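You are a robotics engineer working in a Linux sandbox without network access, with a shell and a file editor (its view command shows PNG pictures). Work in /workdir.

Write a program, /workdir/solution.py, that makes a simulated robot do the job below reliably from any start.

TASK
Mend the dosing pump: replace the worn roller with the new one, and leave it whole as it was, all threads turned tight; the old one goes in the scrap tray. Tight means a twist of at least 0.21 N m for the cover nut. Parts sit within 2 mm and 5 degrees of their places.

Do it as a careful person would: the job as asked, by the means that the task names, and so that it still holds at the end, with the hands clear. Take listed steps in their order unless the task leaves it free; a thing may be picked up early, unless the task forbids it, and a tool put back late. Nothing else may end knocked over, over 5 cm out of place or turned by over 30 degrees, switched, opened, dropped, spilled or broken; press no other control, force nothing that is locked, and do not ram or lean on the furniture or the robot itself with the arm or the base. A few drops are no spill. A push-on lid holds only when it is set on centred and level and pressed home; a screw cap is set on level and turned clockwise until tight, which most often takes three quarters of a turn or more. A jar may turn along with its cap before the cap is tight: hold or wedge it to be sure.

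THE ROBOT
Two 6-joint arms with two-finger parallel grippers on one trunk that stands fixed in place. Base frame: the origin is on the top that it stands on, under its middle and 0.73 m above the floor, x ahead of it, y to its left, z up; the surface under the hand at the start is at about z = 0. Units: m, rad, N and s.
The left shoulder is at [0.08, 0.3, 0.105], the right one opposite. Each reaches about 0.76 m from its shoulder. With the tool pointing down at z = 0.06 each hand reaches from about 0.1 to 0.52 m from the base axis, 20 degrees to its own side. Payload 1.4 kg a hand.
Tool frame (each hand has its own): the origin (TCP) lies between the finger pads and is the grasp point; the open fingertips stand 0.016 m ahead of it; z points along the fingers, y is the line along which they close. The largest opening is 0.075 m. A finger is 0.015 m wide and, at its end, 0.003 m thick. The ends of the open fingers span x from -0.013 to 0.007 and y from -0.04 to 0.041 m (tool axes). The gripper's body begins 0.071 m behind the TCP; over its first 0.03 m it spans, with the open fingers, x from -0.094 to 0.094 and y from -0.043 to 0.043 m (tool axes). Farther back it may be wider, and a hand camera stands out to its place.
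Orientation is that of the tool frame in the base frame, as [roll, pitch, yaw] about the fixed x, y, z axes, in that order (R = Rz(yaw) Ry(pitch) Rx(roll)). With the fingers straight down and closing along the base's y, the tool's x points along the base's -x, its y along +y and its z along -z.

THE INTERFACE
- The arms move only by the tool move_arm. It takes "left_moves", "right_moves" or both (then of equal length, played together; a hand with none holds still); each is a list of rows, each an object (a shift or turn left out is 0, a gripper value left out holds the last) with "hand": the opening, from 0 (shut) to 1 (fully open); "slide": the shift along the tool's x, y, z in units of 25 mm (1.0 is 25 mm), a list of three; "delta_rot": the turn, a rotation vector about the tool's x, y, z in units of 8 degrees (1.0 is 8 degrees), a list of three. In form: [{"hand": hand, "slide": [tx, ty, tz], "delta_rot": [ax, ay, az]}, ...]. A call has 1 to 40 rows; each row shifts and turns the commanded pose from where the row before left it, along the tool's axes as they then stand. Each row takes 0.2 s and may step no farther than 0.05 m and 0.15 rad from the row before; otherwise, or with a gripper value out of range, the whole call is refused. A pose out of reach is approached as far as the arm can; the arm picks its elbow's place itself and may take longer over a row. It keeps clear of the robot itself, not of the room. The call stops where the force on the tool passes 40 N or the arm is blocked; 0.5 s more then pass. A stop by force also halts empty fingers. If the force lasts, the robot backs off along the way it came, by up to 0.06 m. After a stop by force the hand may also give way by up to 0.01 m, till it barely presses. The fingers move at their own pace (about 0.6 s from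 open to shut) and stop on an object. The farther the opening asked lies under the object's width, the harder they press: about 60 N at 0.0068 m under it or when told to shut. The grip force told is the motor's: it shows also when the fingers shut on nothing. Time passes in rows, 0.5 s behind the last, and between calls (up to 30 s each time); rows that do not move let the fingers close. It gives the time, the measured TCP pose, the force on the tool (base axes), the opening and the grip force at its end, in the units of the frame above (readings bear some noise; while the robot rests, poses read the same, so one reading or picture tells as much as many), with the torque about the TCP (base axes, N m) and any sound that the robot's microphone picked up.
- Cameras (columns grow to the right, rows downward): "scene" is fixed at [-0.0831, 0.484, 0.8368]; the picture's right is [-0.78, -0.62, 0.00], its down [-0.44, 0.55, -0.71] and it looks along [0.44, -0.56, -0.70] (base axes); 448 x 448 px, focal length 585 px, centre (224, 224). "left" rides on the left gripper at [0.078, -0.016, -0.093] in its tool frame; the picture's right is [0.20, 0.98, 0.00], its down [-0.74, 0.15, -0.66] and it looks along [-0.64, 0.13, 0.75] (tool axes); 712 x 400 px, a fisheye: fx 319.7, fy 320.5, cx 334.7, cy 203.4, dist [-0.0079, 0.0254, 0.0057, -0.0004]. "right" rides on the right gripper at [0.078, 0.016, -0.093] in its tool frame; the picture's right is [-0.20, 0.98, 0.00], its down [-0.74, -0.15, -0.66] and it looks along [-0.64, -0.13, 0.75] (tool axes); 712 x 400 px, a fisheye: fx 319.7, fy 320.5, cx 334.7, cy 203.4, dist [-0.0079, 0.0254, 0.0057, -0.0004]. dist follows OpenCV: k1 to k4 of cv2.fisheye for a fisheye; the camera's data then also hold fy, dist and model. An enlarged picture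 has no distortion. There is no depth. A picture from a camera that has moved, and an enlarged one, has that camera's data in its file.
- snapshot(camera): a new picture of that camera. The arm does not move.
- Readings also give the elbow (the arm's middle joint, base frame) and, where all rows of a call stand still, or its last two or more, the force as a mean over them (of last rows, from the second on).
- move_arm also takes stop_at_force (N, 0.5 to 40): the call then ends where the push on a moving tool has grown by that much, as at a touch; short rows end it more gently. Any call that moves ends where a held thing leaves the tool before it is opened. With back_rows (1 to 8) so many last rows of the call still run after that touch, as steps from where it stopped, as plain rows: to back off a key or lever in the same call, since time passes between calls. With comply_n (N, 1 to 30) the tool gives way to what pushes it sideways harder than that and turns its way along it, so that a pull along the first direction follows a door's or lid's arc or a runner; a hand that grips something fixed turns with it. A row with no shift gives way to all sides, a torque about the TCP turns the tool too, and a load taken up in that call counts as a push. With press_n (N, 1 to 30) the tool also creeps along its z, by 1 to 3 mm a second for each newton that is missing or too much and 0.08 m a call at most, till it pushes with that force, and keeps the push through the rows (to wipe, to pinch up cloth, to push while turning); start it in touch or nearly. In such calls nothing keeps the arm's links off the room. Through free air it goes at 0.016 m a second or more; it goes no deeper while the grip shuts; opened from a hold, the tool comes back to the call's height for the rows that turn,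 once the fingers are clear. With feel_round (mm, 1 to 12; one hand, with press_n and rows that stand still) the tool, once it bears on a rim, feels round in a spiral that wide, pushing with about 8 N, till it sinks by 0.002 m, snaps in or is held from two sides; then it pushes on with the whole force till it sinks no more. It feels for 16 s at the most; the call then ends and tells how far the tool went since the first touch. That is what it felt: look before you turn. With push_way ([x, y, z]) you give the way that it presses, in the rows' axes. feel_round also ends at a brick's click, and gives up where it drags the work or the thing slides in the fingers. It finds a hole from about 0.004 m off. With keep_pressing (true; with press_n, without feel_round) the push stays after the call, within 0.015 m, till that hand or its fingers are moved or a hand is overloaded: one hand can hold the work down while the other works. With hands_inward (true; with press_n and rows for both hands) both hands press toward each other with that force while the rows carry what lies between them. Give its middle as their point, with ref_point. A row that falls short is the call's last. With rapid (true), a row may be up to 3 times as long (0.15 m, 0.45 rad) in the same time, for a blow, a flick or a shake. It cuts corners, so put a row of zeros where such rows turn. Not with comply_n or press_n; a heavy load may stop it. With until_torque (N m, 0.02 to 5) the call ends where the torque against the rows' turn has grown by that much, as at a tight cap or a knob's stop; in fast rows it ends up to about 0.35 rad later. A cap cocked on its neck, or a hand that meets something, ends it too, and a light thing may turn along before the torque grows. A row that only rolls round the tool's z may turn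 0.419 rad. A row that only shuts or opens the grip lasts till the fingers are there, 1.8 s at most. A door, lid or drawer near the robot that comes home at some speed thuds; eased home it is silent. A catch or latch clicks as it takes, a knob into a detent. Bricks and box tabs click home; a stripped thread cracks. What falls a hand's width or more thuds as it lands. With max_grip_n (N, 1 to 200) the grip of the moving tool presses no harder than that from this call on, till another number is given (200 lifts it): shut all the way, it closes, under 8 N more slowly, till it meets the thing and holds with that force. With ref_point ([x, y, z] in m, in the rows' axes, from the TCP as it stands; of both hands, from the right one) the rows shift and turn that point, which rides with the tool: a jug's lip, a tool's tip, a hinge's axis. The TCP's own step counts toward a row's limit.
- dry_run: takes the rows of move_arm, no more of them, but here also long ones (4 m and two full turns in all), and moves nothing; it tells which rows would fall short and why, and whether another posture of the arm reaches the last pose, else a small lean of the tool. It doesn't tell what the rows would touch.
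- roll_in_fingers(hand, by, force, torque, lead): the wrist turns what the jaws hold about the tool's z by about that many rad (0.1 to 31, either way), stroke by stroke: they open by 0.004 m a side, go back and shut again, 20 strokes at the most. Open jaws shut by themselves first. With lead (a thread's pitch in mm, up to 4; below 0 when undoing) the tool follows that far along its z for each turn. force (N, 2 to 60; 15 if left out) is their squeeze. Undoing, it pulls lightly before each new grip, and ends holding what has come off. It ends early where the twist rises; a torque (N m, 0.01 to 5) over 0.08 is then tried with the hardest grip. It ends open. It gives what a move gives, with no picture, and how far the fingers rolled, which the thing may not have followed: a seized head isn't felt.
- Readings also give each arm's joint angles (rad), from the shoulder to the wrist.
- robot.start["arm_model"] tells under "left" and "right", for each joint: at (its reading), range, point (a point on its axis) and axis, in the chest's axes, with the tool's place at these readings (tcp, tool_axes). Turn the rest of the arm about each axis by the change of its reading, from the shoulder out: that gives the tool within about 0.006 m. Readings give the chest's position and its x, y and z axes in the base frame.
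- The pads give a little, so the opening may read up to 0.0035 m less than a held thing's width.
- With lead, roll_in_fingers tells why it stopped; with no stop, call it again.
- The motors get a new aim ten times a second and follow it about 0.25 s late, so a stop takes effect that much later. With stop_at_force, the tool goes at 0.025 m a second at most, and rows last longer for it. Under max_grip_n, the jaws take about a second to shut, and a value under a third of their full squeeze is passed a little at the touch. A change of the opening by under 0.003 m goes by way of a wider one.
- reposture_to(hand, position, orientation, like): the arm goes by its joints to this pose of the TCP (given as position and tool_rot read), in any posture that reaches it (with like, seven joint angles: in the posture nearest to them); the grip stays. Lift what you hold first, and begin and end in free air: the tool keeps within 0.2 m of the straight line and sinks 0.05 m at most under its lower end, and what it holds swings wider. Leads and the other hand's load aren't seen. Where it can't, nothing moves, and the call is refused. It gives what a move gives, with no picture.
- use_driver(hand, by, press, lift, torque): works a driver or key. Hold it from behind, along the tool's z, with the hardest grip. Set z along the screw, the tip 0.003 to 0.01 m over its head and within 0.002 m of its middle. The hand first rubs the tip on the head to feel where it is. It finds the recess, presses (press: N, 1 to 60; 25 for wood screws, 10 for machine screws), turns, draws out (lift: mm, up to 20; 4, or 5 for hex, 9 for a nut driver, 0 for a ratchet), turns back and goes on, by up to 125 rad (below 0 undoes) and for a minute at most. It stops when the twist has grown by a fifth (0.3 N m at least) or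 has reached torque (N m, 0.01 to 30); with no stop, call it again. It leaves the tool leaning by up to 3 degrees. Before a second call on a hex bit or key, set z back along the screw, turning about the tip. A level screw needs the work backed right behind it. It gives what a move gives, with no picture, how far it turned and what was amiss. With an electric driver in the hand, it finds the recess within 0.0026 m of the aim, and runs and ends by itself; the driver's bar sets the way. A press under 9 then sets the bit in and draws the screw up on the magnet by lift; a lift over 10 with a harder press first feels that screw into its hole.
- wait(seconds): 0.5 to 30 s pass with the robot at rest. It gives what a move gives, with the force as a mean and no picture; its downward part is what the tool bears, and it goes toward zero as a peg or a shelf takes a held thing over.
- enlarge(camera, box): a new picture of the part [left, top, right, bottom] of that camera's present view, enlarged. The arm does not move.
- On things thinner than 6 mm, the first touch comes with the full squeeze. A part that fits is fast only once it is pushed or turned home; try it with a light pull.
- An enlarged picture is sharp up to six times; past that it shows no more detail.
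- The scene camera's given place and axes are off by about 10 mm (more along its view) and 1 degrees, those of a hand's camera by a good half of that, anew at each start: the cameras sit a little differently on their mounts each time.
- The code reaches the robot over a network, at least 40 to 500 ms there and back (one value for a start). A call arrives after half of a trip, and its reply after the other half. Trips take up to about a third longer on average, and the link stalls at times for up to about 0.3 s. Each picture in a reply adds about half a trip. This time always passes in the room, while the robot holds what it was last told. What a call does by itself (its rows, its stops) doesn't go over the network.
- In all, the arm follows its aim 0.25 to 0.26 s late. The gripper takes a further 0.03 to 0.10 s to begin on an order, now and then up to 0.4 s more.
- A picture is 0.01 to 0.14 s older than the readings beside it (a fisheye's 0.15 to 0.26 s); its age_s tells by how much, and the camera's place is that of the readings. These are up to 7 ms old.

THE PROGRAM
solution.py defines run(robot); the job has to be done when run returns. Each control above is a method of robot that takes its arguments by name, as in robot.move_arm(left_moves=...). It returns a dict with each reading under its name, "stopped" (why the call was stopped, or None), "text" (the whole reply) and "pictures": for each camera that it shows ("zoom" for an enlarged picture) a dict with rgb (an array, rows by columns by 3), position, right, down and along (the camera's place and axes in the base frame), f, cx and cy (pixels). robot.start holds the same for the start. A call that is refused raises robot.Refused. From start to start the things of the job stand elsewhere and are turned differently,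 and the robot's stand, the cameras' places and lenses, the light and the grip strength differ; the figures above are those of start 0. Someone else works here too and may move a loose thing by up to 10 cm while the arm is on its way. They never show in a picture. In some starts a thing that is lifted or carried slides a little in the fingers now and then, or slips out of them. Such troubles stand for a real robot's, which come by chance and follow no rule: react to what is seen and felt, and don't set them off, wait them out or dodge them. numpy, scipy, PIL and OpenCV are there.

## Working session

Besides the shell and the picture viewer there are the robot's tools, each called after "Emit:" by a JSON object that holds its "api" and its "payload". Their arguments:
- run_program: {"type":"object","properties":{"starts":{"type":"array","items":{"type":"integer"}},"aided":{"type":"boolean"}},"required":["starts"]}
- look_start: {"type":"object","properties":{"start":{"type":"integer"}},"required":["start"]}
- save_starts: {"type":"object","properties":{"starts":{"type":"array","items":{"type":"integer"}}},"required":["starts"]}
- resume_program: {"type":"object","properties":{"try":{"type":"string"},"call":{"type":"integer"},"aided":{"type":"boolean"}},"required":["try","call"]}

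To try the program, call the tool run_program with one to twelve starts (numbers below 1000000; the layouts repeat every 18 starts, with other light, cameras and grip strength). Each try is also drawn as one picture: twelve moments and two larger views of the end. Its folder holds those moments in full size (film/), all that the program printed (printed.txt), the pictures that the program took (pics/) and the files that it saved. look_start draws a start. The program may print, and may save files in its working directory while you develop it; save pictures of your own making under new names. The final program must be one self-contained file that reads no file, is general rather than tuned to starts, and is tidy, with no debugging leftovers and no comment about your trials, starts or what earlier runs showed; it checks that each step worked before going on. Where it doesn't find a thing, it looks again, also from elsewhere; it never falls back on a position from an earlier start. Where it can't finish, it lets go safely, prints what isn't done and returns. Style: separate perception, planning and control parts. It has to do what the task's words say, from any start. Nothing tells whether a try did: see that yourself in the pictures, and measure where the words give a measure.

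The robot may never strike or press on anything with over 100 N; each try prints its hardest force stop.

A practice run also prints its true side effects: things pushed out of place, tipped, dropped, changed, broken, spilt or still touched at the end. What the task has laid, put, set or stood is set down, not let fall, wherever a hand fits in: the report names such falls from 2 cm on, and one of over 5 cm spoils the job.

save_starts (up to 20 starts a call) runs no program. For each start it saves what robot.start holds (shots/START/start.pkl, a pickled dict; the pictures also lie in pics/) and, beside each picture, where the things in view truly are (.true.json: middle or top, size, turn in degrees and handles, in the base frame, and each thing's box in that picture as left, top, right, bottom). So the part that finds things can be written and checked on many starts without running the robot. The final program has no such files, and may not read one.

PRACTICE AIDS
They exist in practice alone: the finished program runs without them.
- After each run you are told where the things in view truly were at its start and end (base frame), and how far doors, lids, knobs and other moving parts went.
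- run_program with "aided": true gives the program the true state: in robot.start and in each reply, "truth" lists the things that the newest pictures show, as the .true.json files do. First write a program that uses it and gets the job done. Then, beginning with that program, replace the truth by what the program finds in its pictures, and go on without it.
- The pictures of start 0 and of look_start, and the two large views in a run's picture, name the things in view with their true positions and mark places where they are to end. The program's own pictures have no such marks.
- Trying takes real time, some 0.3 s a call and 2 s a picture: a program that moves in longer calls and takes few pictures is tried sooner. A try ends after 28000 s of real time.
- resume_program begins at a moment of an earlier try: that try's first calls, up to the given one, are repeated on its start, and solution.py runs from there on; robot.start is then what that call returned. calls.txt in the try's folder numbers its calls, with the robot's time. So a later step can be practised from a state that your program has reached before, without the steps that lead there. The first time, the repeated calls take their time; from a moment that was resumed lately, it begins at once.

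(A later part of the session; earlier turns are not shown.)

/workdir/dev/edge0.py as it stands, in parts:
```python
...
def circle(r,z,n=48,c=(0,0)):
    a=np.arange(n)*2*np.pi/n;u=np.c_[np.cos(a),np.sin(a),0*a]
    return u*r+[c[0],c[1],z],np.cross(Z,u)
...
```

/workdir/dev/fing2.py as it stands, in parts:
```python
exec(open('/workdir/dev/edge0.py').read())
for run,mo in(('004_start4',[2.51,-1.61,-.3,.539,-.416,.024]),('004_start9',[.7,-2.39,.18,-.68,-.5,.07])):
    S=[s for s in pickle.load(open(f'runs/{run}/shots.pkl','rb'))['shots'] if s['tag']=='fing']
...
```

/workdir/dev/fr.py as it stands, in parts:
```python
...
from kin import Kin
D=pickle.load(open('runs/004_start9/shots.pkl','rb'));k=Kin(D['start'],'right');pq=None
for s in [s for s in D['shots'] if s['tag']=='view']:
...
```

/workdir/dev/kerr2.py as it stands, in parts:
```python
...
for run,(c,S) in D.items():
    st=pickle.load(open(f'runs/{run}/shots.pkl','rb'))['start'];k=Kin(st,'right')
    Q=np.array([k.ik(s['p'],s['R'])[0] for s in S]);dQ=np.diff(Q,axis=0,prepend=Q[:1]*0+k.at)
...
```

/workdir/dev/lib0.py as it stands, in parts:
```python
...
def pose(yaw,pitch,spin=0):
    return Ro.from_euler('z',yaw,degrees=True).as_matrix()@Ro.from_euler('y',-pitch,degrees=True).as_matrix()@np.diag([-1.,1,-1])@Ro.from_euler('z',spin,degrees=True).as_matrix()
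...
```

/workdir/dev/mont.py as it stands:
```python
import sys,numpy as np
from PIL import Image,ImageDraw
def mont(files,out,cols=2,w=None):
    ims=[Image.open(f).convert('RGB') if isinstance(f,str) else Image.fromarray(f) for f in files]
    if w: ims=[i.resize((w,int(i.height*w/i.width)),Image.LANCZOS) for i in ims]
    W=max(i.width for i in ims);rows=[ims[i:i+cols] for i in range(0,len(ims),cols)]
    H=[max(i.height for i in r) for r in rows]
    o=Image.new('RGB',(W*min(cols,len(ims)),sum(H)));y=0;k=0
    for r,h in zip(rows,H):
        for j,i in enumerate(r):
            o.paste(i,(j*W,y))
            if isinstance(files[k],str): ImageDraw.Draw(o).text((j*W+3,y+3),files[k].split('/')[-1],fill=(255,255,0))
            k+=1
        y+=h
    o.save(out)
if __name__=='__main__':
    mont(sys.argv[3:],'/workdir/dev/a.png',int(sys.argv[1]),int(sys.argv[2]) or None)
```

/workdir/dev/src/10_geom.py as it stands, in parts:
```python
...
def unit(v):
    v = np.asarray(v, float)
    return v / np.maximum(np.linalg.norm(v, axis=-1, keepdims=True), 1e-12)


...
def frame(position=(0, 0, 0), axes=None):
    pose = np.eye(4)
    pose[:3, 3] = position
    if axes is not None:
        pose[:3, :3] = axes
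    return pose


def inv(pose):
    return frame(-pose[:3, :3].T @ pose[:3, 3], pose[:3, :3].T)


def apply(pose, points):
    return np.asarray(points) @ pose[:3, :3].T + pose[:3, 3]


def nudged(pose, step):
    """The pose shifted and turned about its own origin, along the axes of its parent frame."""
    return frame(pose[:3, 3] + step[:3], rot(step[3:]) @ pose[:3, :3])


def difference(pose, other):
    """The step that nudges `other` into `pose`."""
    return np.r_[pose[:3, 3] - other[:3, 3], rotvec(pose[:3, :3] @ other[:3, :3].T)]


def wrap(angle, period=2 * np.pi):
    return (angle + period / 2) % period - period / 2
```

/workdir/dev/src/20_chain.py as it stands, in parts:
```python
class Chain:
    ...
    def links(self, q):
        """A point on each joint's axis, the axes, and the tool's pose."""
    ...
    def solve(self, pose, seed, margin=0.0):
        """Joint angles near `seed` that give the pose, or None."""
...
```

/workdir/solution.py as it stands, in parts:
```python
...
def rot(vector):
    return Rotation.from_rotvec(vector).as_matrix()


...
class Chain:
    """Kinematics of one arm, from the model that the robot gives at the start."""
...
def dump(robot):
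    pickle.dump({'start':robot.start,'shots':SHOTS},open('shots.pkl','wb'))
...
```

```bash
cd /workdir
cat > dev/src/30_shapes.py <<'E'


class Drum:
    """An upright cylinder or tube. A clear one shows its outline but hides nothing."""

    def __init__(self, radius, bottom, top, bore=0.0, at=(0.0, 0.0), clear=False, drawn=True):
        self.radius, self.bottom, self.top, self.bore = radius, bottom, top, bore
        self.at, self.clear, self.drawn = np.array(at, float), clear, drawn

    def rim(self, radius, height):
        angles = np.linspace(0, 2 * np.pi, int(np.clip(radius * 2400, 14, 64)), endpoint=False)
        outward = np.c_[np.cos(angles), np.sin(angles), 0 * angles]
        return outward * radius + np.r_[self.at, height], np.cross(Z, outward)

    def edges(self, eye):
        if not self.drawn:
            return []
        found = [self.rim(self.radius, self.top), self.rim(self.radius, self.bottom)]
        if self.bore:
            found.append(self.rim(self.bore, self.top if eye[2] > self.bottom else self.bottom))
        away = eye[:2] - self.at
        if np.hypot(*away) > 1.2 * self.radius:
            for side in (1, -1):
                angle = np.arctan2(away[1], away[0]) + side * np.arccos(self.radius / np.hypot(*away))
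                foot = self.at + self.radius * np.array([np.cos(angle), np.sin(angle)])
                found.append(segment(np.r_[foot, self.bottom], np.r_[foot, self.top], 0.002))
        return found

    def hides(self, points, eye, slack=0.0003):
        if self.clear:
            return np.zeros(len(points), bool)
        ray, flat = eye - points, points[:, :2] - self.at
        square, half = (ray[:, :2] ** 2).sum(1) + 1e-12, (flat * ray[:, :2]).sum(1)

        def chord(radius):
            root = np.sqrt(np.maximum(half ** 2 - square * ((flat ** 2).sum(1) - radius ** 2), 0))
            return (-half - root) / square, (-half + root) / square

        rise = np.where(np.abs(ray[:, 2]) < 1e-9, 1e-9, ray[:, 2])
        levels = (np.array([[self.bottom + slack], [self.top - slack]]) - points[:, 2]) / rise
        enter, leave = chord(self.radius - slack)
        enter = np.maximum(np.maximum(enter, levels.min(0)), 0)
        leave = np.minimum(np.minimum(leave, levels.max(0)), 1)
        hit = leave > enter
        if self.bore:
            first, last = chord(self.bore + slack)
            hit &= (first > enter) | (last < leave)
        return hit

    def distance(self, points):
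        radial = np.hypot(*(points[:, :2] - self.at).T)
        sideways = np.maximum(radial - self.radius, self.bore - radial) if self.bore else radial - self.radius
        return outside(np.c_[sideways, np.maximum(self.bottom - points[:, 2], points[:, 2] - self.top)])


class Block:
    """A box along the axes, with rounded edges. Of a sharp one only the top's edges are drawn."""

    def __init__(self, low, high, rounding=0.0, drawn=True):
        self.low, self.high, self.rounding, self.drawn = np.array(low, float), np.array(high, float), rounding, drawn

    def edges(self, eye):
        if not self.drawn:
            return []
        ends, found = np.array([self.low + self.rounding, self.high - self.rounding]), []
        for along in range(3):
            across = [(along + 1) % 3, (along + 2) % 3]
            for corner in ((0, 0), (0, 1), (1, 0), (1, 1)):
                line, signs = ends.copy(), 2 * np.array(corner) - 1
                line[:, across] = ends[corner, across]
                if self.rounding:
                    away = (eye[across] - line[0, across]) * signs
                    spread = np.arccos(min(1.0, self.rounding / np.hypot(*away)))
                    angle = min(wrap(np.arctan2(away[1], away[0]) + np.array([spread, -spread]) - np.pi / 4), key=abs)
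                    if abs(angle) > np.pi / 4:
                        continue
                    line[:, across] += self.rounding * signs * [np.cos(angle + np.pi / 4), np.sin(angle + np.pi / 4)]
                elif line[:, 2].min() < self.high[2]:
                    continue
                found.append(segment(*line, 0.005))
        return found

    def hides(self, points, eye):
        slack = 0.0003 + 0.3 * self.rounding
        ray = np.where(np.abs(eye - points) < 1e-9, 1e-9, eye - points)
        one, other = (self.low + slack - points) / ray, (self.high - slack - points) / ray
        return np.minimum(np.maximum(one, other).min(1), 1) > np.maximum(np.minimum(one, other).max(1), 0)

    def distance(self, points):
        return outside(np.maximum(self.low - points, points - self.high) + self.rounding) - self.rounding


class Hull:
    """A convex body that hides what is behind it, with a margin, and some lines that show on it."""

    def __init__(self, corners, lines=(), margin=0.0012):
        self.planes, self.lines, self.margin = ConvexHull(corners).equations, lines, margin

    def edges(self, eye):
        return [segment(a, b, 0.001) for a, b in self.lines]

    def hides(self, points, eye):
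        height = points @ self.planes[:, :3].T + self.planes[:, 3] - self.margin
        rate = (eye - points) @ self.planes[:, :3].T
        cut = -height / np.where(np.abs(rate) < 1e-12, 1e-12, rate)
        enter, leave = np.where(rate < 0, cut, 0).max(1), np.where(rate >= 0, cut, 1).min(1)
        return np.minimum(leave, 1) > np.maximum(enter, 0)


def segment(a, b, spacing):
    """Sample points and tangents along a straight edge."""
    a, b = np.asarray(a, float), np.asarray(b, float)
    count = max(2, int(np.linalg.norm(b - a) / spacing))
    return np.linspace(a, b, count + 2)[1:-1], np.tile(unit(b - a), (count, 1))


def outside(excess):
    """Signed distance from a box-like region, given the excess over its bounds along each axis."""
    return np.linalg.norm(np.maximum(excess, 0), axis=1) + np.minimum(excess.max(1), 0)


class Body:
    """Solids that share a pose."""

    def __init__(self, solids, pose=None):
        self.solids, self.pose = list(solids), np.eye(4) if pose is None else pose

    def moved(self, pose):
        return Body(self.solids, pose)

    def edges(self, eye):
        found = [edge for solid in self.solids for edge in solid.edges(apply(inv(self.pose), eye))]
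        points, tangents = (np.vstack(column) for column in zip(*found))
        return apply(self.pose, points), tangents @ self.pose[:3, :3].T

    def hides(self, points, eye):
        back = inv(self.pose)
        return np.any([solid.hides(apply(back, points), apply(back, eye)) for solid in self.solids], axis=0)

    def distance(self, points):
        local = apply(inv(self.pose), points)
        return np.min([solid.distance(local) for solid in self.solids], axis=0)
E
cat > dev/src/40_vision.py <<'E'


# ======================================================================================
# Perception
# ======================================================================================


class View:
    """An undistorted picture and the camera's pose; `cover` lists the bodies that may block its sight."""

    BINS = 8

    def __init__(self, picture, pose, cover=()):
        self.rgb = np.asarray(picture["rgb"])[..., :3]
        self.focal = float(picture["f"])
        self.centre = np.array([picture["cx"], picture["cy"]], float) - 0.5
        self.size = np.array(self.rgb.shape[1::-1])
        self.pose, self.cover = pose, list(cover)
        self.smooth = cv2.GaussianBlur(self.rgb.astype(np.float32), (0, 0), 1.0)
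        self._gaps = None

    @property
    def eye(self):
        return self.pose[:3, 3]

    def depth(self, points):
        return (np.asarray(points) - self.eye) @ self.pose[:3, 2]

    def project(self, points):
        local = apply(inv(self.pose), points)
        return self.centre + self.focal * local[..., :2] / np.maximum(local[..., 2:], 1e-3)

    def ray(self, pixel):
        return self.pose[:3, :3] @ unit(np.r_[(pixel - self.centre) / self.focal, 1.0])

    def on_level(self, pixel, height):
        """Where a pixel's ray meets a level plane, or None."""
        ray = self.ray(pixel)
        reach = (height - self.eye[2]) / min(ray[2], -1e-6)
        return self.eye + ray * reach if 0 < reach < 3 else None

    def shows(self, points, bodies=()):
        pixels = self.project(points)
        seen = (self.depth(points) > 0.02) & (pixels > 3).all(1) & (pixels < self.size - 4).all(1)
        for body in [*self.cover, *bodies]:
            seen &= ~body.hides(points, self.eye)
        return seen

    def sample(self, pixels):
        pixels = np.asarray(pixels, np.float32)
        grid = pixels.reshape(len(pixels), -1, 2)
        colours = cv2.remap(self.smooth, grid[..., 0], grid[..., 1], cv2.INTER_LINEAR, borderMode=cv2.BORDER_REPLICATE)
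        return colours.reshape(pixels.shape[:-1] + (3,))

    def flow(self, points, pivot):
        """How the points' pixels move as their body is nudged about `pivot` (points by 2 by 6)."""
        local = apply(inv(self.pose), points)
        by_shift = (self.pose[:3, :2].T - (local[:, :2] / local[:, 2:])[:, :, None] * self.pose[:3, 2])
        by_shift = by_shift * self.focal / local[:, 2, None, None]
        return np.concatenate([by_shift, np.cross((points - pivot)[:, None], by_shift)], axis=2)

    def edge_gaps(self):
        """For each direction, every pixel's distance to the nearest edge with that normal."""
        if self._gaps is None:
            dx, dy = (cv2.Sobel(self.smooth, cv2.CV_32F, *order, scale=4) for order in ((1, 0), (0, 1)))
            strongest = (dx ** 2 + dy ** 2).argmax(2)[..., None]
            dx, dy = (np.take_along_axis(d, strongest, 2)[..., 0] for d in (dx, dy))
            edges = cv2.Canny(dx.astype(np.int16), dy.astype(np.int16), 60, 110, L2gradient=True) > 0
            normal = np.arctan2(dy, dx)
            self._gaps = np.array([
                cv2.distanceTransform(
                    (~(edges & (np.abs(wrap(normal - k * np.pi / self.BINS, np.pi)) < 0.33))).astype(np.uint8),
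                    cv2.DIST_L2, 3)
                for k in range(self.BINS)])
        return self._gaps

    def edge_offsets(self, pixels, normals, reach):
        """Along each normal, the offset of the likeliest edge within reach, and its contrast."""
        steps = np.arange(-reach - 1, reach + 1.01, 0.5)
        line, along = pixels[:, None] + normals[:, None] * steps[:, None], normals[:, None, ::-1] * [1, -1]
        profile = sum(self.sample(line + k * along) for k in (-2, 0, 2)) / 3
        slope = np.linalg.norm(profile[:, 2:] - profile[:, :-2], axis=2)
        before, here, after = slope[:, :-2], slope[:, 1:-1], slope[:, 2:]
        merit = np.sqrt(np.minimum(here, 30)) * np.exp(-(steps[2:-2] / reach) ** 2) * ((here > before) & (here >= after))
        best = np.arange(len(pixels)), merit.argmax(1)
        fraction = (before - after)[best] / np.minimum((before - 2 * here + after)[best], -1e-6)
        return steps[2:-2][best[1]] + 0.25 * np.clip(fraction, -1, 1), here[best] * (merit[best] > 0)


class Fit:
    """A body's pose as a picture shows it; `information` is what the picture alone tells about it."""

    def __init__(self, pose, information, score, count):
        self.pose, self.information, self.score, self.count = pose, information, score, count


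def outline(view, body, others, solid=True):
    """The body's edge points that the view shows, with their pixels and image normals."""
    points, tangents = body.edges(view.eye)
    seen = view.shows(points, [*others, body] if solid else others)
    points, tangents = points[seen], tangents[seen]
    pixels = view.project(points)
    return points, pixels, unit(view.project(points + 1e-4 * tangents) - pixels)[:, ::-1] * [1, -1]


def coarse_steps(view, points, pixels, normals, flow, spread, count):
    """Searches the whole spread of a pose for the nudges that lay the outline on edges."""
    rng = np.random.default_rng(0)
    pick = rng.permutation(len(points))[:160]
    pixels, flow, gaps = pixels[pick], flow[pick], view.edge_gaps()
    bins = np.round(np.arctan2(normals[pick, 1], normals[pick, 0]) / np.pi * view.BINS).astype(int) % view.BINS
    root = np.linalg.cholesky(spread + 1e-14 * np.eye(6))
    motion = (flow @ root).reshape(-1, 6)
    strengths, ways = np.linalg.eigh(motion.T @ motion / len(pixels))
    strengths = np.sqrt(np.maximum(strengths, 1e-9))
    blur, draws = max(2.0, strengths.max() / 4), rng.normal(size=(2500, 6)) * 1.2
    draws[0] = 0
    while True:
        at = np.round(pixels + (draws @ motion.T).reshape(len(draws), -1, 2)).astype(int)
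        at = np.clip(at, 0, view.size - 1)
        gap = gaps[bins, at[..., 1], at[..., 0]]
        merit = (1 / (1 + (gap / blur) ** 2) + 1 / (1 + (gap / 2) ** 2)).mean(1) - 0.004 * (draws ** 2).sum(1)
        draws = draws[np.argsort(-merit)[:60]]
        if blur < 1.2:
            break
        blur *= 0.7
        jitter = (rng.normal(size=(1500, 6)) * np.minimum(0.6, blur * 1.2 / strengths)) @ ways.T
        draws = np.vstack([draws, np.repeat(draws, 25, 0) + jitter])
    chosen = []
    for draw in draws:
        if all(np.linalg.norm(motion @ (draw - other)) > 2.5 * np.sqrt(len(pixels)) for other in chosen):
            chosen.append(draw)
    return [root @ draw for draw in chosen[:count]]


def refine(view, body, prior, spread, others, solid):
    """Pulls the outline onto the nearest edges, against the prior."""
    stiffness = np.linalg.inv(spread + 1e-14 * np.eye(6))
    for reach in (6, 5, 4, 3, 3, 2.5):
        points, pixels, normals = outline(view, body, others, solid)
        if len(points) < 12:
            return None
        offsets, contrast = view.edge_offsets(pixels, normals, reach)
        rows = np.einsum("ni,nij->nj", normals, view.flow(points, body.pose[:3, 3]))
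        blur = 0.5 + 0.00008 * view.focal / view.depth(points)
        trust = np.minimum(contrast / 8, 1) ** 2 / blur ** 2 / max(1.0, len(points) / 40)
        step, drift = np.zeros(6), difference(body.pose, prior)
        for _ in range(4):
            weights = trust / (1 + ((offsets - rows @ step) / (blur * reach / 2.5)) ** 2)
            information = rows.T @ (rows * weights[:, None])
            step = np.linalg.solve(information + stiffness, rows.T @ (weights * offsets) - stiffness @ drift)
        body = body.moved(nudged(body.pose, step))
    matched = (np.abs(offsets - rows @ step) < 1.5 * blur) & (contrast > 2.5)
    return Fit(body.pose, information, matched.mean(), int(matched.sum()))


def align(view, body, spread, others=(), solid=True):
    """Fits a body to the picture, starting from its pose, whose error has the covariance `spread`."""
    points, pixels, normals = outline(view, body, others, solid)
    if len(points) < 12:
        return None
    steps = [np.zeros(6), *coarse_steps(view, points, pixels, normals, view.flow(points, body.pose[:3, 3]), spread, 3)]
    fits = [refine(view, body.moved(nudged(body.pose, step)), body.pose, spread, others, solid) for step in steps]

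    def merit(fit):
        drift = difference(fit.pose, body.pose)
        return fit.score - 0.003 * drift @ np.linalg.solve(spread + 1e-14 * np.eye(6), drift)

    return max(filter(None, fits), key=merit, default=None)


def spread_of(shift, turn, axes=np.eye(3)):
    """A pose's covariance from its standard deviations along (m) and about (degrees) the given axes."""
    both = np.kron(np.eye(2), axes)
    return both @ np.diag(np.r_[np.ones(3) * shift, np.radians(np.ones(3) * turn)] ** 2) @ both.T


def carry_over(origin, point):
    """Turns a nudge about `origin` into the same motion as a nudge about `point`."""
    matrix = np.eye(6)
    matrix[:3, 3:] = np.cross(np.eye(3), point - origin).T
    return matrix
E
cat > dev/src/45_calib.py <<'E'


def camera_pose(picture):
    axes = np.c_[picture["right"], picture["down"], picture["along"]]
    return frame(picture["position"], Rotation.from_matrix(axes).as_matrix())


class Calibration:
    """A Kalman filter for where the hand and its camera truly are, given the joints' readings.

    It learns from pictures of the pump, which stands level and fixes the frame, and of the fingers.
    """

    OFFSET, SAG, PLAY, MOUNT, BASE, LOCAL = (
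        slice(0, 6), slice(6, 9), slice(9, 10), slice(10, 16), slice(16, 22), slice(22, 28))
    LOCAL_SIGMA = 0.002

    def __init__(self, chain, mount):
        self.chain, self.given_mount, self.last_way = chain, mount, 0.0
        self.state = np.zeros(28)
        self.state[self.SAG], self.state[self.PLAY] = (0.01, 0.05, 0.0), -0.002
        self.spread = np.diag(np.r_[[0.02] * 3, [0.03] * 3, 0.02, 0.04, 0.04, 0.0015, [0.004] * 3, [0.009] * 3,
                                    0.002, 0.002, 0.002, 1e-4, 1e-4, 1e-4, [self.LOCAL_SIGMA] * 6] ** 2)

    @property
    def mount(self):
        return nudged(self.given_mount, self.state[self.MOUNT])

    @property
    def base(self):
        return nudged(np.eye(4), self.state[self.BASE])

    def joint_terms(self, q):
        """The matrix that turns the state into the joints' errors at this posture."""
        points, axes, tool = self.chain.links(q)
        terms = np.zeros((6, len(self.state)))
        terms[:, self.OFFSET] = terms[:, self.LOCAL] = np.eye(6)
        levers = np.cross(apply(tool, [0, 0, -0.11]) - points[1:4], -Z)
        terms[1:4, self.SAG] = np.diag((levers * axes[1:4]).sum(1) - [0.25, 0.22, 0.0])
        terms[0, self.PLAY] = self.last_way
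        return terms

    def tool(self, q):
        return self.base @ self.chain.tool(q + self.joint_terms(q) @ self.state)

    def camera(self, q):
        return self.tool(q) @ self.mount

    def joints_for(self, tool, seed, margin=0.0):
        """The readings at which the hand truly has this pose, or None."""
        true = self.chain.solve(inv(self.base) @ tool, seed, -0.15)
        if true is None:
            return None
        q = true - self.joint_terms(true - self.state[self.OFFSET]) @ self.state
        return q if (q > self.chain.low + margin).all() and (q < self.chain.high - margin).all() else None

    def sensitivity(self, q, point):
        """How the camera moves, as a nudge about `point`, for each change of the state."""
        terms = self.joint_terms(q)
        jacobian, tool = self.chain.jacobian(q + terms @ self.state)
        tool = self.base @ tool
        matrix = carry_over(tool[:3, 3], point) @ np.kron(np.eye(2), self.base[:3, :3]) @ jacobian @ terms
        matrix[:, self.MOUNT] = carry_over((tool @ self.mount)[:3, 3], point) @ np.kron(np.eye(2), tool[:3, :3])
        matrix[:, self.BASE] = carry_over(self.base[:3, 3], point)
        return matrix

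    def view_spread(self, q, point):
        matrix = self.sensitivity(q, point)
        return matrix @ self.spread @ matrix.T

    def moved(self, before, after):
        """The errors that belong to one posture fade as the arm leaves it."""
        change = after - before
        self.last_way = float(np.clip(self.last_way + change[0] / 0.003, -1, 1))
        keep = np.exp(-0.1 * np.abs(change).any() - np.linalg.norm(change) / 0.3)
        fade = np.ones(len(self.state))
        fade[self.LOCAL] = keep
        self.state, self.spread = self.state * fade, self.spread * np.outer(fade, fade)
        self.spread[self.LOCAL, self.LOCAL] += np.eye(6) * (1 - keep ** 2) * self.LOCAL_SIGMA ** 2

    def update(self, measure):
        """`measure` gives, at the present state, the error, its sensitivity and its information."""
        prior, stiffness = self.state.copy(), np.linalg.inv(self.spread)
        for _ in range(4):
            error, matrix, information = measure()
            total = stiffness + matrix.T @ information @ matrix
            self.state = self.state + np.linalg.solve(
                total, matrix.T @ information @ error + stiffness @ (prior - self.state))
        self.spread = np.linalg.inv(total)
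        self.spread = (self.spread + self.spread.T) / 2

    def learn_fixed(self, q, view, fit, true_pose):
        """Takes in that a body known to be at `true_pose` was seen at the fitted pose."""
        seen = inv(view.pose) @ fit.pose
        self.update(lambda: (difference(true_pose, self.camera(q) @ seen),
                             self.sensitivity(q, true_pose[:3, 3]), fit.information))

    def learn_fingers(self, view, fit):
        """Takes in where the fingers, which mark the tool's frame, were seen."""
        seen, axes = inv(view.pose) @ fit.pose, np.kron(np.eye(2), fit.pose[:3, :3])

        def measure():
            matrix = np.zeros((6, len(self.state)))
            matrix[:, self.MOUNT] = carry_over(self.mount[:3, 3], np.zeros(3))
            return difference(np.eye(4), self.mount @ seen), matrix, axes.T @ fit.information @ axes

        self.update(measure)
E
cat > dev/fing3.py <<'E'
for f in('10_geom','20_chain','30_shapes','40_vision','45_calib'): exec(open(f'/workdir/dev/src/{f}.py').read())
import pickle
np.set_printoptions(precision=4,suppress=True,linewidth=200)
G=dict(xn=5.5,zt=15.5,t0=2.8,zk=-12.5,t1=7.6,t2=13.3,xb=-2.,x1=-10.,x2=-19.7,x3=-32,yi=0.2,ta=2.)
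def lines(G,gap):
    g=type('g',(),G);L=[]
    for s in(1,-1):
        p=lambda x,y,z:np.array([x,s*(y+gap*500),z])*1e-3
        L+=[(p(g.xn,g.t0,13.5),p(g.xn,g.t1,g.zk)),(p(g.xn,g.t1,g.zk),p(g.xn,g.t2,-27)),(p(g.xn,0.2,g.zt),p(g.xn,2.2,g.zt)),(p(g.xn,g.yi,g.zt),p(g.xb,g.yi,g.zt))]
        L+=[(p(g.xb-1,g.yi,14.5),p(g.x1,g.yi,7.5)),(p(g.x1,g.yi,7.5),p(g.x2,g.yi,-3.3)),(p(g.x2,g.yi,-3.3),p(g.x3,g.yi,-15))]
    return L
def pts(G,gap):
    L=lines(G,gap);N=[16,10,3,5,7,8,8]*2
    P=np.vstack([np.linspace(a,b,n+2)[1:-1] for (a,b),n in zip(L,N)]);T=np.vstack([np.tile(unit(b-a),(n,1)) for (a,b),n in zip(L,N)])
    k=np.repeat(np.arange(14),N);ok=~((k>=3)&(k<7)&(gap<.05));return P[ok],T[ok],k[ok]
V=[];M=[]
for i,(run,mo) in enumerate((('004_start4',[3,-2.3,.2,.4,-.41,.05]),('004_start9',[2,-2.2,1.2,-.45,-.52,.08]))):
    S=[s for s in pickle.load(open(f'runs/{run}/shots.pkl','rb'))['shots'] if s['tag']=='fing']
    m=np.mean([inv(frame(s['p'],s['R']))@camera_pose(s) for s in S],0);m=frame(m[:3,3],Rotation.from_matrix(m[:3,:3]).as_matrix())
    M.append(nudged(m,np.r_[np.array(mo[:3])*1e-3,np.radians(mo[3:])]));V+=[(i,s['gap'],View(s,M[-1])) for s in S if s['gap']>.01]
free=['t0','zk','t1','t2','xb','x1','x2','x3','yi'];x=np.r_[np.zeros(12),[G[k] for k in free]]
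def setup(x):
    g={**G,**dict(zip(free,x[12:]))}
    for i,gap,v in V: v.pose=nudged(M[i],x[6*i:6*i+6]*[1e-3,1e-3,1e-3,.01,.01,.01]);yield v,pts(g,gap)
for R in(12,9,6,4,3,3):
    T=[]
    for v,(P,t,k) in setup(x):
        uv=v.project(P);n=unit(v.project(P+t*1e-4)-uv)[:,::-1]*[1,-1];d,c=v.edge_offsets(uv,n,R);T.append((uv+n*d[:,None],n,v.shows(P)*np.minimum(c/10,1),k))
    r=least_squares(lambda x:np.concatenate([w*((v.project(P)-tg)*n).sum(1) for (v,(P,t,k)),(tg,n,w,_) in zip(setup(x),T)]+[x[:12]*([1,1,1,3,3,3]*2)]),x,loss='soft_l1',f_scale=R/5);x=r.x
print(x[:12].reshape(2,6),dict(zip(free,x[12:].round(2).tolist())));k=np.concatenate([t[3] for t in T]);print([round(float(np.sqrt(np.mean(r.fun[:-12][k==j]**2))),2) for j in range(14)])
E
python3 dev/fing3.py
```

```text
[[-2.7257 -0.2799 -0.2201 -0.7451  1.5222  0.5096]
 [-1.3174  1.733  -0.2     0.5122  0.4789  0.6936]] {'t0': 3.22, 'zk': -11.85, 't1': 7.62, 't2': 13.86, 'xb': -5.34, 'x1': -13.19, 'x2': -21.76, 'x3': -28.79, 'yi': 0.08}
[0.25, 0.26, 1.23, 0.41, 0.19, 0.36, 1.78, 0.26, 0.24, 1.31, 0.32, 0.32, 0.35, 1.03]
```

```bash
cd /workdir; sed -i 's/x\[:12\]\*(\[1,1,1,3,3,3\]\*2)/x[:12]*([8,1,8,6,30,6]*2)/; s/ok=~((k>=3)&(k<7)&(gap<.05))/ok=~((k>=3)\&(k<7)\&(gap<.05))\&(k%7!=2)\&(k%7!=6)/; s/free=\[.t0.,/free=["xn","zt","t0",/; s/,.x3.,.yi.\]/,"yi"]/' dev/fing3.py; python3 dev/fing3.py 2>&1 | grep -v -e Warn -e ret
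```

```text
[[-0.2307 -0.3791  0.3434 -0.6958  0.0277  0.3319]
 [ 0.2307  1.6706 -0.1741  0.5698 -0.0124  0.5826]] {'xn': 6.65, 'zt': 14.93, 't0': 3.03, 'zk': -12.23, 't1': 7.63, 't2': 13.81, 'xb': -3.71, 'x1': -11.28, 'x2': -20.25, 'yi': 0.03}
[0.28, 0.41, nan, 0.45, 0.2, 0.46, nan, 0.32, 0.32, nan, 0.32, 0.26, 0.33, nan]
```

```bash
cd /workdir
cat > dev/src/35_models.py <<'E'


# ======================================================================================
# Models of the things (m). A part's origin is the middle of its underside.
# ======================================================================================

HOUSING = [Block((-0.07, -0.065, 0.003), (0.07, 0.065, 0.045), 0.005), Block((-0.06, -0.078, 0), (0.06, 0.078, 0.003))]
TRACK = Drum(0.04, 0.045, 0.055, bore=0.034)
SHAFT = [Drum(0.004, 0.045, 0.109), Drum(0.003, 0.109, 0.120)]


class Kind:
    """A kind of part: its solids, the height of its seat in the pump, and where and how wide it is gripped."""

    def __init__(self, name, solids, seat, grip, width):
        self.name, self.solids, self.seat, self.grip, self.width = name, solids, seat, grip, width
        self.radius, self.height = max(s.radius for s in solids), max(s.top for s in solids)


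NUT = Kind("cover nut", [Drum(0.014, 0, 0.016, bore=0.0031)], 0.109, 0.0185, 0.028)
COVER = Kind("cover", [Drum(0.0445, 0, 0.05, clear=True), Drum(0.0137, 0.0505, 0.064)], 0.045, 0.069, 0.0275)
DISC = Kind("rotor disc", [Drum(0.028, 0, 0.005), Drum(0.009, 0.005, 0.018)], 0.073, 0.024, 0.018)
ROLLER = Kind("new roller", [Drum(0.008, 0, 0.024, bore=0.003)], 0.049, 0.027, 0.016)


def finger_solids(gap):
    """The two fingers in the tool's frame, with the edges that the hand's camera sees of them when open."""
    near, solids = 6.65, []
    for side in (1, -1):
        def at(*points):
            return np.array(points) * [0.001, 0.001 * side, 0.001] + [0, side * gap / 2, 0]

        def section(far, thickness, z):
            return [(x, y, z) for x in (near, far) for y in (0, thickness)]

        back = at((near, 3.0, 13.5), (near, 7.6, -12.2), (near, 13.8, -27))
        face = at((near, 0, 14.9), (-3.7, 0, 14.9), (-4.7, 0, 14.5), (-11.3, 0, 7.5), (-20.25, 0, -3.3))
        lines = [back[:2], back[1:], face[:2], face[2:4], face[3:]]
        solids.append(Hull(at(*section(-3.7, 2.8, 15.7), *section(-28, 7.6, -12.2)), lines))
        solids.append(Hull(at(*section(-28, 7.6, -12.2), *section(-55, 24, -50), *section(-70, 26, -71))))
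    return solids + [Block((-0.094, -0.07, -0.11), (0.014, 0.07, -0.058), drawn=False)]
E
cat > dev/src/70_arm.py <<'E'


# ======================================================================================
# Control
# ======================================================================================


class Arm:
    """Moves one arm by true poses of its tool, allowing for the joints' friction, and takes its pictures."""

    FRICTION_LAG = np.array([0.004, 0.009, 0.011, 0.009, 0.006, 0.007])
    FULL_OPENING = 0.075

    def __init__(self, robot, side):
        self.robot, self.side = robot, side
        self.chain = Chain(robot.start, side)
        self.lens = robot.start["pictures"][side]
        self.q, self.opening, self.calibration = self.chain.home, self.FULL_OPENING, None
        self.read(robot.start)
        self.calibration = Calibration(self.chain, inv(self.reading) @ camera_pose(self.lens))
        self.forget_command()

    def read(self, reply):
        side, before = self.side, self.q
        self.reply, self.stopped = reply, reply.get("stopped")
        self.reading = frame(reply[side + "_position"], Rotation.from_euler("xyz", reply[side + "_tool_rot"]).as_matrix())
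        joints = np.array(reply[side + "_joint angles"])[Chain.USED]
        solved = self.chain.solve(self.reading, joints, -0.15)
        self.q = joints if solved is None else (joints + solved) / 2
        self.gap, self.squeeze = reply[side + "_finger_gap"], reply[side + "_grasp_force"]
        self.force = np.array(reply.get(side + "_mean force", reply[side + "_wrist_force"]))
        self.torque = np.array(reply[side + "_wrist_torque"])
        if self.calibration:
            self.calibration.moved(before, self.q)

    def forget_command(self):
        """After a stop or a control that moves by itself, the command lies about where the arm is."""
        self.command, self.aim = self.reading, self.q.copy()
        self.way, self.trim = np.zeros(6), np.zeros(6)

    @property
    def tool(self):
        return self.calibration.tool(self.q)

    @property
    def fingers(self):
        return Body(finger_solids(self.gap), self.tool)

    def send(self, aims, **options):
        """Plays one row for each set of joint angles."""
        rows = []
        for aim in aims:
            goal = self.chain.tool(aim)
            step = difference(goal, self.command)
            pieces = int(max(np.linalg.norm(step[:3]) / 0.045, np.linalg.norm(step[3:]) / 0.14)) + 1
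            for _ in range(pieces):
                axes = self.command[:3, :3].T
                rows.append({"hand": self.opening / self.FULL_OPENING,
                             "slide": (axes @ step[:3] / pieces / 0.025).tolist(),
                             "delta_rot": (axes @ step[3:] / pieces / np.radians(8)).tolist()})
                self.command = nudged(self.command, step / pieces)
            self.aim = aim
        for first in range(0, len(rows), 40):
            self.read(self.robot.move_arm(**{self.side + "_moves": rows[first:first + 40]}, **options))
            if self.stopped:
                self.forget_command()
                return False
        if np.linalg.norm(difference(self.command, self.reading) * [1, 1, 1, 0.3, 0.3, 0.3]) > 0.04:
            self.forget_command()
        return True

    def joint_path(self, poses, stride, turn=0.1):
        """Joint angles along straight lines through the poses, or None where they leave the arm's reach."""
        path, q, last = [], self.q, self.tool
        for pose in poses:
            step = difference(pose, last)
            count = int(max(np.linalg.norm(step[:3]) / stride, np.linalg.norm(step[3:]) / turn)) + 1
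            for k in range(1, count + 1):
                q = self.calibration.joints_for(nudged(last, step * k / count), q, 0.005)
                if q is None:
                    return None
                path.append(q)
            last = pose
        return path

    def follow(self, poses, stride=0.02, free=True, **options):
        """Goes through the poses; tells whether it got to the end unstopped."""
        path = self.joint_path(poses, stride)
        if path is None:
            return False
        aims, before = [], self.q
        for q in path:
            self.way = np.clip(self.way + (q - before) / 0.002, -1, 1)
            aims.append(np.clip(q + self.trim + self.way * self.FRICTION_LAG, self.chain.low + 0.002, self.chain.high - 0.002))
            before = q
        done = self.send(aims + aims[-1:], **options)
        if done and free:
            self.trim = self.trim + 0.4 * np.clip(path[-1] - self.q, -0.03, 0.03)
        return done

    def settle(self, pose, point=(0, 0, 0), within=0.0007, tries=6):
        """Works the tool onto a pose nearby, till the given point of it is there; returns what is left."""
        for attempt in range(tries + 1):
            miss = apply(pose, point) - apply(self.tool, point)
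            if attempt == tries or np.linalg.norm(miss * [1, 1, 0.5]) < within or not self.follow([pose]):
                return miss

    def set_opening(self, opening, **options):
        self.opening = float(np.clip(opening, 0, self.FULL_OPENING))
        return self.send([self.aim] * 2, **options)

    def look(self, point=None, radius=0.1):
        """An enlarged picture round a point, or of the middle of the camera's view."""
        camera = self.calibration.camera(self.q)
        rows, columns = np.shape(self.lens["rgb"])[:2]
        middle, half = np.array([self.lens["cx"], rows / 2]), rows / 2
        if point is not None:
            local = apply(inv(camera), point)
            off_axis = np.arctan2(np.hypot(*local[:2]), local[2])
            middle = [self.lens["cx"], self.lens["cy"]] + self.lens["f"] * off_axis * unit(local[:2])
            half = np.clip(self.lens["f"] * np.arctan2(radius, np.linalg.norm(local)), 55, rows / 2)
        middle = np.clip(middle, half, np.array([columns, rows]) - half)
        box = [int(round(v)) for v in (*(middle - half), *(middle + half))]
        return View(self.robot.enlarge(camera=self.side, box=box)["pictures"]["zoom"], camera, [self.fingers])
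E
cat > dev/devtools.py <<'E'


# ---------------------------------------------------------------- development only
import pickle, sys, os
np.set_printoptions(precision=4, suppress=True, linewidth=200)
class Recorder:
    def __init__(s, robot):
        s.robot, s.start, s.Refused, s.calls = robot, robot.start, robot.Refused, []
        s.file = open('calls.pkl', 'wb'); s.keep('start', {}, robot.start)
    def keep(s, name, kw, r):
        r = dict(r)
        r['pictures'] = {c: {**p, 'rgb': cv2.imencode('.png', np.asarray(p['rgb']))[1]} for c, p in r.get('pictures', {}).items()}
        pickle.dump((name, kw, r), s.file); s.file.flush()
    def __getattr__(s, name):
        def call(**kw):
            r = getattr(s.robot, name)(**kw); s.keep(name, kw, r); s.calls.append(name); s.last = r; return r
        return call
LOG = None
def log(*a):
    global LOG
    if LOG is None: LOG = open('log.txt', 'w')
    print(*a, file=LOG, flush=True)
def mm(v): return (np.asarray(v) * 1e3).round(1)
def dg(v): return np.degrees(v).round(1)
COUNT = [0]
def overlay(view, bodies, tag, others=(), solid=True):
    im = np.ascontiguousarray(view.rgb).copy()
    for b, col in zip(bodies, [(0, 255, 0), (255, 0, 255), (0, 255, 255), (255, 255, 0)] * 3):
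        for p in outline(view, b, others, solid)[1]: cv2.circle(im, (int(p[0] * 16), int(p[1] * 16)), 16, col, -1, cv2.LINE_AA, 4)
    COUNT[0] += 1; os.makedirs('ov', exist_ok=True)
    cv2.imwrite(f'ov/{COUNT[0]:03d}_{tag}.jpg', im[..., ::-1], [cv2.IMWRITE_JPEG_QUALITY, 88])
def truth(r, name): return [t for t in r.get('truth', []) if t['name'] == name]
E
cat > dev/exp1.py <<'E'
def hand_axes(heading, pitch):
    return rot(Z * heading) @ rot(-Y * pitch) @ np.diag([-1.0, 1, -1])
def grasp(p, kind, heading, pitch):
    return frame(np.array(p) + Z * kind.grip, hand_axes(np.radians(heading), np.radians(pitch)))
def up(T, h): return nudged(T, np.r_[0, 0, h, 0, 0, 0])
def st(a, tag, goal=None):
    d = difference(a.tool, goal) if goal is not None else np.zeros(6)
    log(tag, 'n', len(a.robot.calls), 'tcp', mm(a.tool[:3, 3]), 'err', mm(d[:3]), dg(d[3:]), 'F', a.force, 'T', a.torque, 'gap', a.gap, a.squeeze, a.stopped or '', [l for l in a.reply['text'].split('\n') if not l.startswith(('left_', 'right_', 't:', 'chest', 'right joints'))])
def run(robot):
    robot = Recorder(robot); a = Arm(robot, 'right'); cal = a.calibration
    c = np.array(truth(robot.start, 'cover nut')[0]['centre']); c[2] = 0; P = frame(c)
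    az = np.degrees(np.arctan2(c[1] + 0.3, c[0] - 0.06))
    inside = [DISC, COVER, NUT]
    def pump():
        s = HOUSING + [TRACK]
        for k in inside: s += [Drum(d.radius, d.bottom + k.seat, d.top + k.seat, d.bore, clear=d.clear) for d in k.solids]
        return Body(s, P)
    def see(tag, others=()):
        v = a.look(); f = align(v, pump(), cal.view_spread(a.q, c), others); d = difference(f.pose, P)
        log(' see', tag, round(f.score, 2), f.count, mm(d[:3]), dg(d[3:])); overlay(v, [pump().moved(f.pose)], tag, others)
        if f.score > 0.45: cal.learn_fixed(a.q, v, f, P)
    def go(*T, **kw):
        ok = a.follow(T, **kw); st(a, 'go %s' % ok, T[-1])
    go(frame([0.27, -0.29, 0.14], hand_axes(0, 0.25)))
    v = a.look(apply(a.tool, [0, 0, -0.005]), 0.055); v.cover = []
    S = np.kron(np.eye(2), a.tool[:3, :3]); K = S @ carry_over(cal.mount[:3, 3], np.zeros(3))
    f = align(v, a.fingers, K @ cal.spread[cal.MOUNT, cal.MOUNT] @ K.T, solid=False); overlay(v, [a.fingers.moved(f.pose)], 'fingers', solid=False)
    cal.learn_fingers(v, f); log('fingers', f.score, mm(cal.state[10:13]), dg(cal.state[13:16]))
    go(frame([0.25, -0.25, 0.2], hand_axes(0.3, 0.35)))
    for h, p, back, z in ((az, 20, .1, .18), (az - 55, 20, .08, .17), (az + 35, 18, .08, .17), (az, 10, .05, .155)):
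        R = hand_axes(np.radians(h), np.radians(p)); go(frame(c + [0, 0, z] - back * rot(Z * np.radians(h)) @ X, R)); see('cal')
    log(dg(cal.state[:6]), cal.state[6:10], mm(cal.state[10:13]), dg(cal.state[13:16]), mm(cal.state[16:19]))
    for h in range(-70, 151, 20):
        log(h, [z for z in (.127, .135, .14, .145, .15, .16) if cal.joints_for(frame(c + [0, 0, z], hand_axes(np.radians(h), 0)), a.q, .01) is not None])
    h = az - 45
    G = grasp(c + Z * NUT.seat, NUT, h, 0); a.opening = 0.05
    go(up(grasp(c + Z * NUT.seat, NUT, h, 10), .03), up(G, 0.012)); see('pre')
    go(G, stride=.005); log(mm(a.settle(G))); see('at'); log(mm(a.settle(G))); st(a, 'settled', G)
    a.set_opening(0); st(a, 'grip', G); see('gripped')
    for i in range(3):
        a.read(robot.roll_in_fingers(hand='right', by=-20, lead=-1.0, force=20)); a.forget_command(); st(a, 'roll', G)
        overlay(a.look(c + Z * .115, .04), [], 'roll')
        if a.gap < .029: break
E
cat > dev/build.py <<'E'
import sys,glob
parts=sorted(glob.glob('/workdir/dev/src/*.py'))
extra=sys.argv[1:]
src=''.join(open(p).read() for p in parts)
for e in extra: src+='\n'+open(e).read()
open('/workdir/solution.py','w').write(src)
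compile(src,'s','exec')
E
python3 dev/build.py dev/devtools.py dev/exp1.py
```

```text
(no output)
```

Emit:
{"api": "run_program", "payload": {"starts": [9], "aided": true}}

```text
start 9: the program ran to its end; ended at 73 s after 26 calls; force stops 0; side effects: none; picture: runs/007_start9/film.png
truly, at the start (base frame, m): roller middle [0.22, 0.081, 0.012], turned 32.0 degrees; roller middle [0.345, -0.077, 0.061], turned -90.0 degrees; rotor disc middle [0.335, -0.06, 0.082], turned -90.0 degrees; pump cover middle [0.335, -0.06, 0.077], turned -90.0 degrees; cover nut middle [0.335, -0.06, 0.117], turned -90.0 degrees; worn roller middle [0.315, -0.06, 0.061], turned -90.0 degrees; scrap top [0.329, 0.12, 0.004], turned -86.0 degrees; waste cup middle [0.465, 0.27, 0.028], turned -90.0 degrees; assay plate middle [0.355, 0.265, 0.009], turned -90.0 degrees; dye vial middle [0.468, 0.34, 0.031], turned -90.0 degrees; plate cover middle [0.365, 0.352, 0.011], turned -90.0 degrees; swing arm middle [0.405, 0.45, 0.12], turned to 0.0 degrees (shut 0.0, open 90.0); plate gripper middle [0.235, 0.335, 0.062], turned 90.0 degrees; scrap tray middle [0.329, 0.12, 0.014], turned -86.0 degrees; pump leaflet middle [0.515, 0.011, 0.133], turned -90.0 degrees; deck leaflet middle [0.594, 0.582, 0.133], turned -90.0 degrees
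truly, at the end (base frame, m): roller middle [0.22, 0.081, 0.012], turned 32.0 degrees; rotor disc middle [0.335, -0.06, 0.082], turned -90.0 degrees; pump cover middle [0.335, -0.06, 0.077], turned -90.0 degrees; cover nut middle [0.335, -0.06, 0.117], turned -80.0 degrees; worn roller middle [0.315, -0.06, 0.061], turned -90.0 degrees; scrap top [0.329, 0.12, 0.004], turned -86.0 degrees; waste cup middle [0.465, 0.27, 0.028], turned -90.0 degrees; assay plate middle [0.355, 0.265, 0.009], turned -90.0 degrees; dye vial middle [0.468, 0.34, 0.031], turned -90.0 degrees; plate cover middle [0.365, 0.352, 0.011], turned -90.0 degrees; swing arm middle [0.405, 0.45, 0.12], turned to 0.0 degrees (shut 0.0, open 90.0); plate gripper middle [0.235, 0.335, 0.062], turned 90.0 degrees; pump leaflet middle [0.515, 0.011, 0.133], turned -90.0 degrees; scrap tray middle [0.329, 0.12, 0.014], turned -86.0 degrees; deck leaflet middle [0.594, 0.582, 0.133], turned -90.0 degrees
truly, parts that move: swing arm turns from 0 (shut) to 90 (open) degrees: 0 at the start, 0 to 0 on the way, 0 at the end
```

```bash
cd /workdir; cat runs/007_start9/log.txt | cut -c1-400; ls runs/007_start9/ov
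```

```text
go True n 1 tcp [ 268.8 -290.4  139. ] err [-1.2 -0.4 -1. ] [0.1 0.3 0.1] F [ 2.8 -0.2  1.2] T [0.02 0.05 0.03] gap 0.0749 0.0  []
fingers 0.9722222222222222 [ 1.9 -1.   0.3] [-0.2 -0.3  0.3]
go True n 3 tcp [ 250.4 -249.5  200. ] err [0.4 0.5 0. ] [ 0.  -0.3 -0.1] F [ 1.   0.  -2.5] T [-0.02 -0.07 -0.05] gap 0.0749 0.1  []
go True n 4 tcp [ 259.4 -125.1  180.3] err [-0.3  0.7  0.3] [0.1 0.2 0.1] F [-2.2 -2.8 -2.2] T [-0.02  0.02 -0.02] gap 0.0749 0.1  []
 see cal 0.8 525 [ 8.9 11.7  9.4] [ 0.6 -2.7  1. ]
go True n 6 tcp [258.  -40.7 170.3] err [0.7 0.1 0.3] [-0.1 -0.   0.1] F [-1.6 -4.8 -2.5] T [ 0.07 -0.02  0.04] gap 0.0749 0.1  []
 see cal 0.82 532 [-0.5  0.6 -0.5] [ 0.2  0.  -0.1]
go True n 8 tcp [ 314.9 -137.   169.5] err [-0.9  0.6 -0.5] [-0.  -0.  -0.1] F [-4.2 -1.1 -2.2] T [ 0.01 -0.05 -0.04] gap 0.0749 0.1  []
 see cal 0.73 474 [-0.1 -2.2 -1.2] [-0.3 -0.  -0.1]
go True n 10 tcp [297.2 -94.9 155.7] err [-0.1 -2.   0.7] [-0.2  0.1 -0.1] F [-3.  -2.6 -2.6] T [ 0.07 -0.06  0.03] gap 0.0749 0.0  []
 see cal 0.78 497 [-0.3 -0.8 -0. ] [-0.   0.1 -0.1]
[-1.5  0.5  0.2  1.8 -1.4 -0.1] [ 0.008   0.0526  0.0072 -0.0026] [ 2.1 -0.9  0.5] [-0.2 -0.5  0.3] [ 1.8 -0.5  0.2]
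-70 [0.127, 0.135, 0.14, 0.145, 0.15, 0.16]
-50 [0.127, 0.135, 0.14, 0.145, 0.15, 0.16]
-30 [0.127, 0.135, 0.14, 0.145, 0.15]
-10 [0.127, 0.135, 0.14, 0.145, 0.15]
10 [0.127, 0.135, 0.14, 0.145]
30 [0.127, 0.135, 0.14]
50 [0.127, 0.135, 0.14]
70 [0.127, 0.135, 0.14, 0.145]
90 [0.127, 0.135, 0.14, 0.145, 0.15]
110 [0.127, 0.135, 0.14, 0.145, 0.15]
130 [0.127, 0.135, 0.14, 0.145, 0.15, 0.16]
150 [0.127, 0.135, 0.14, 0.145, 0.15, 0.16]
go True n 12 tcp [334.4 -59.3 140. ] err [-0.6  0.7  0.5] [ 0.1 -0.4  0.3] F [-5.3 -3.4 -3.6] T [ 0.04 -0.09 -0.04] gap 0.05 0.0  []
 see pre 0.71 431 [-2.5 -1.2 -1. ] [-0.1  0.3  0.1]
go True n 14 tcp [334.4 -61.  126.8] err [-0.6 -1.  -0.7] [-0.5  0.2  0. ] F [2.  1.6 1.2] T [-0.07  0.03 -0.02] gap 0.05 0.0  []
[-0.   0.3  1.1]
 see at 0.71 423 [-0.2  0.   0.4] [ 0.1 -0.   0. ]
[-0.2  0.3 -0.6]
settled n 20 tcp [335.2 -60.3 128.1] err [ 0.2 -0.3  0.6] [ 0.  0. -0.] F [3.1 2.1 1.6] T [ 0.06 -0.01  0.  ] gap 0.05 0.0  []
grip n 21 tcp [334.1 -60.9 128.4] err [-0.9 -0.9  0.9] [-0.1  0.3 -0.1] F [1.74 0.95 0.24] T [-0.07  0.12  0.02] gap 0.0266 51.0  []
 see gripped 0.7 388 [-0.3 -0.7 -0. ] [-0.  0. -0.]
roll n 23 tcp [334.8 -62.5 142.1] err [-0.2 -2.5 14.6] [ 0.9 -0.9 44.1] F [2.3 1.6 1. ] T [-0.02 -0.01 -0.01] gap 0.0749 0.1 the force on the tool changed by as much as was asked; the commanded pose is now the measured one ['stopped: the force on the tool changed by as much as was asked; the commanded pose is now the measured one', 'fingers rolled: -0.157', 'strokes: 1']
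roll n 25 tcp [335.7 -61.2 144.8] err [ 0.7 -1.2 17.3] [ 1.3 -1.4 44.3] F [0.97 0.63 0.83] T [-0.02  0.   -0.03] gap 0.0 10.6 the jaws are shut, and hold nothing ['fingers rolled: 0.0', 'strokes: 0', 'stopped: the jaws are shut, and hold nothing']
001_fingers.jpg
002_cal.jpg
003_cal.jpg
004_cal.jpg
005_cal.jpg
006_pre.jpg
007_at.jpg
008_gripped.jpg
009_roll.jpg
010_roll.jpg
```

```bash
cd /workdir; python3 dev/mont.py 3 500 runs/007_start9/ov/00{1,2,7,8,9}*.jpg runs/007_start9/ov/010*; cat runs/007_start9/calls.txt | tail -6
```

```text
21 32.3 s move_arm
22 32.5 s enlarge
23 66.2 s roll_in_fingers
24 66.4 s enlarge
25 72.4 s roll_in_fingers
26 72.7 s enlarge
```

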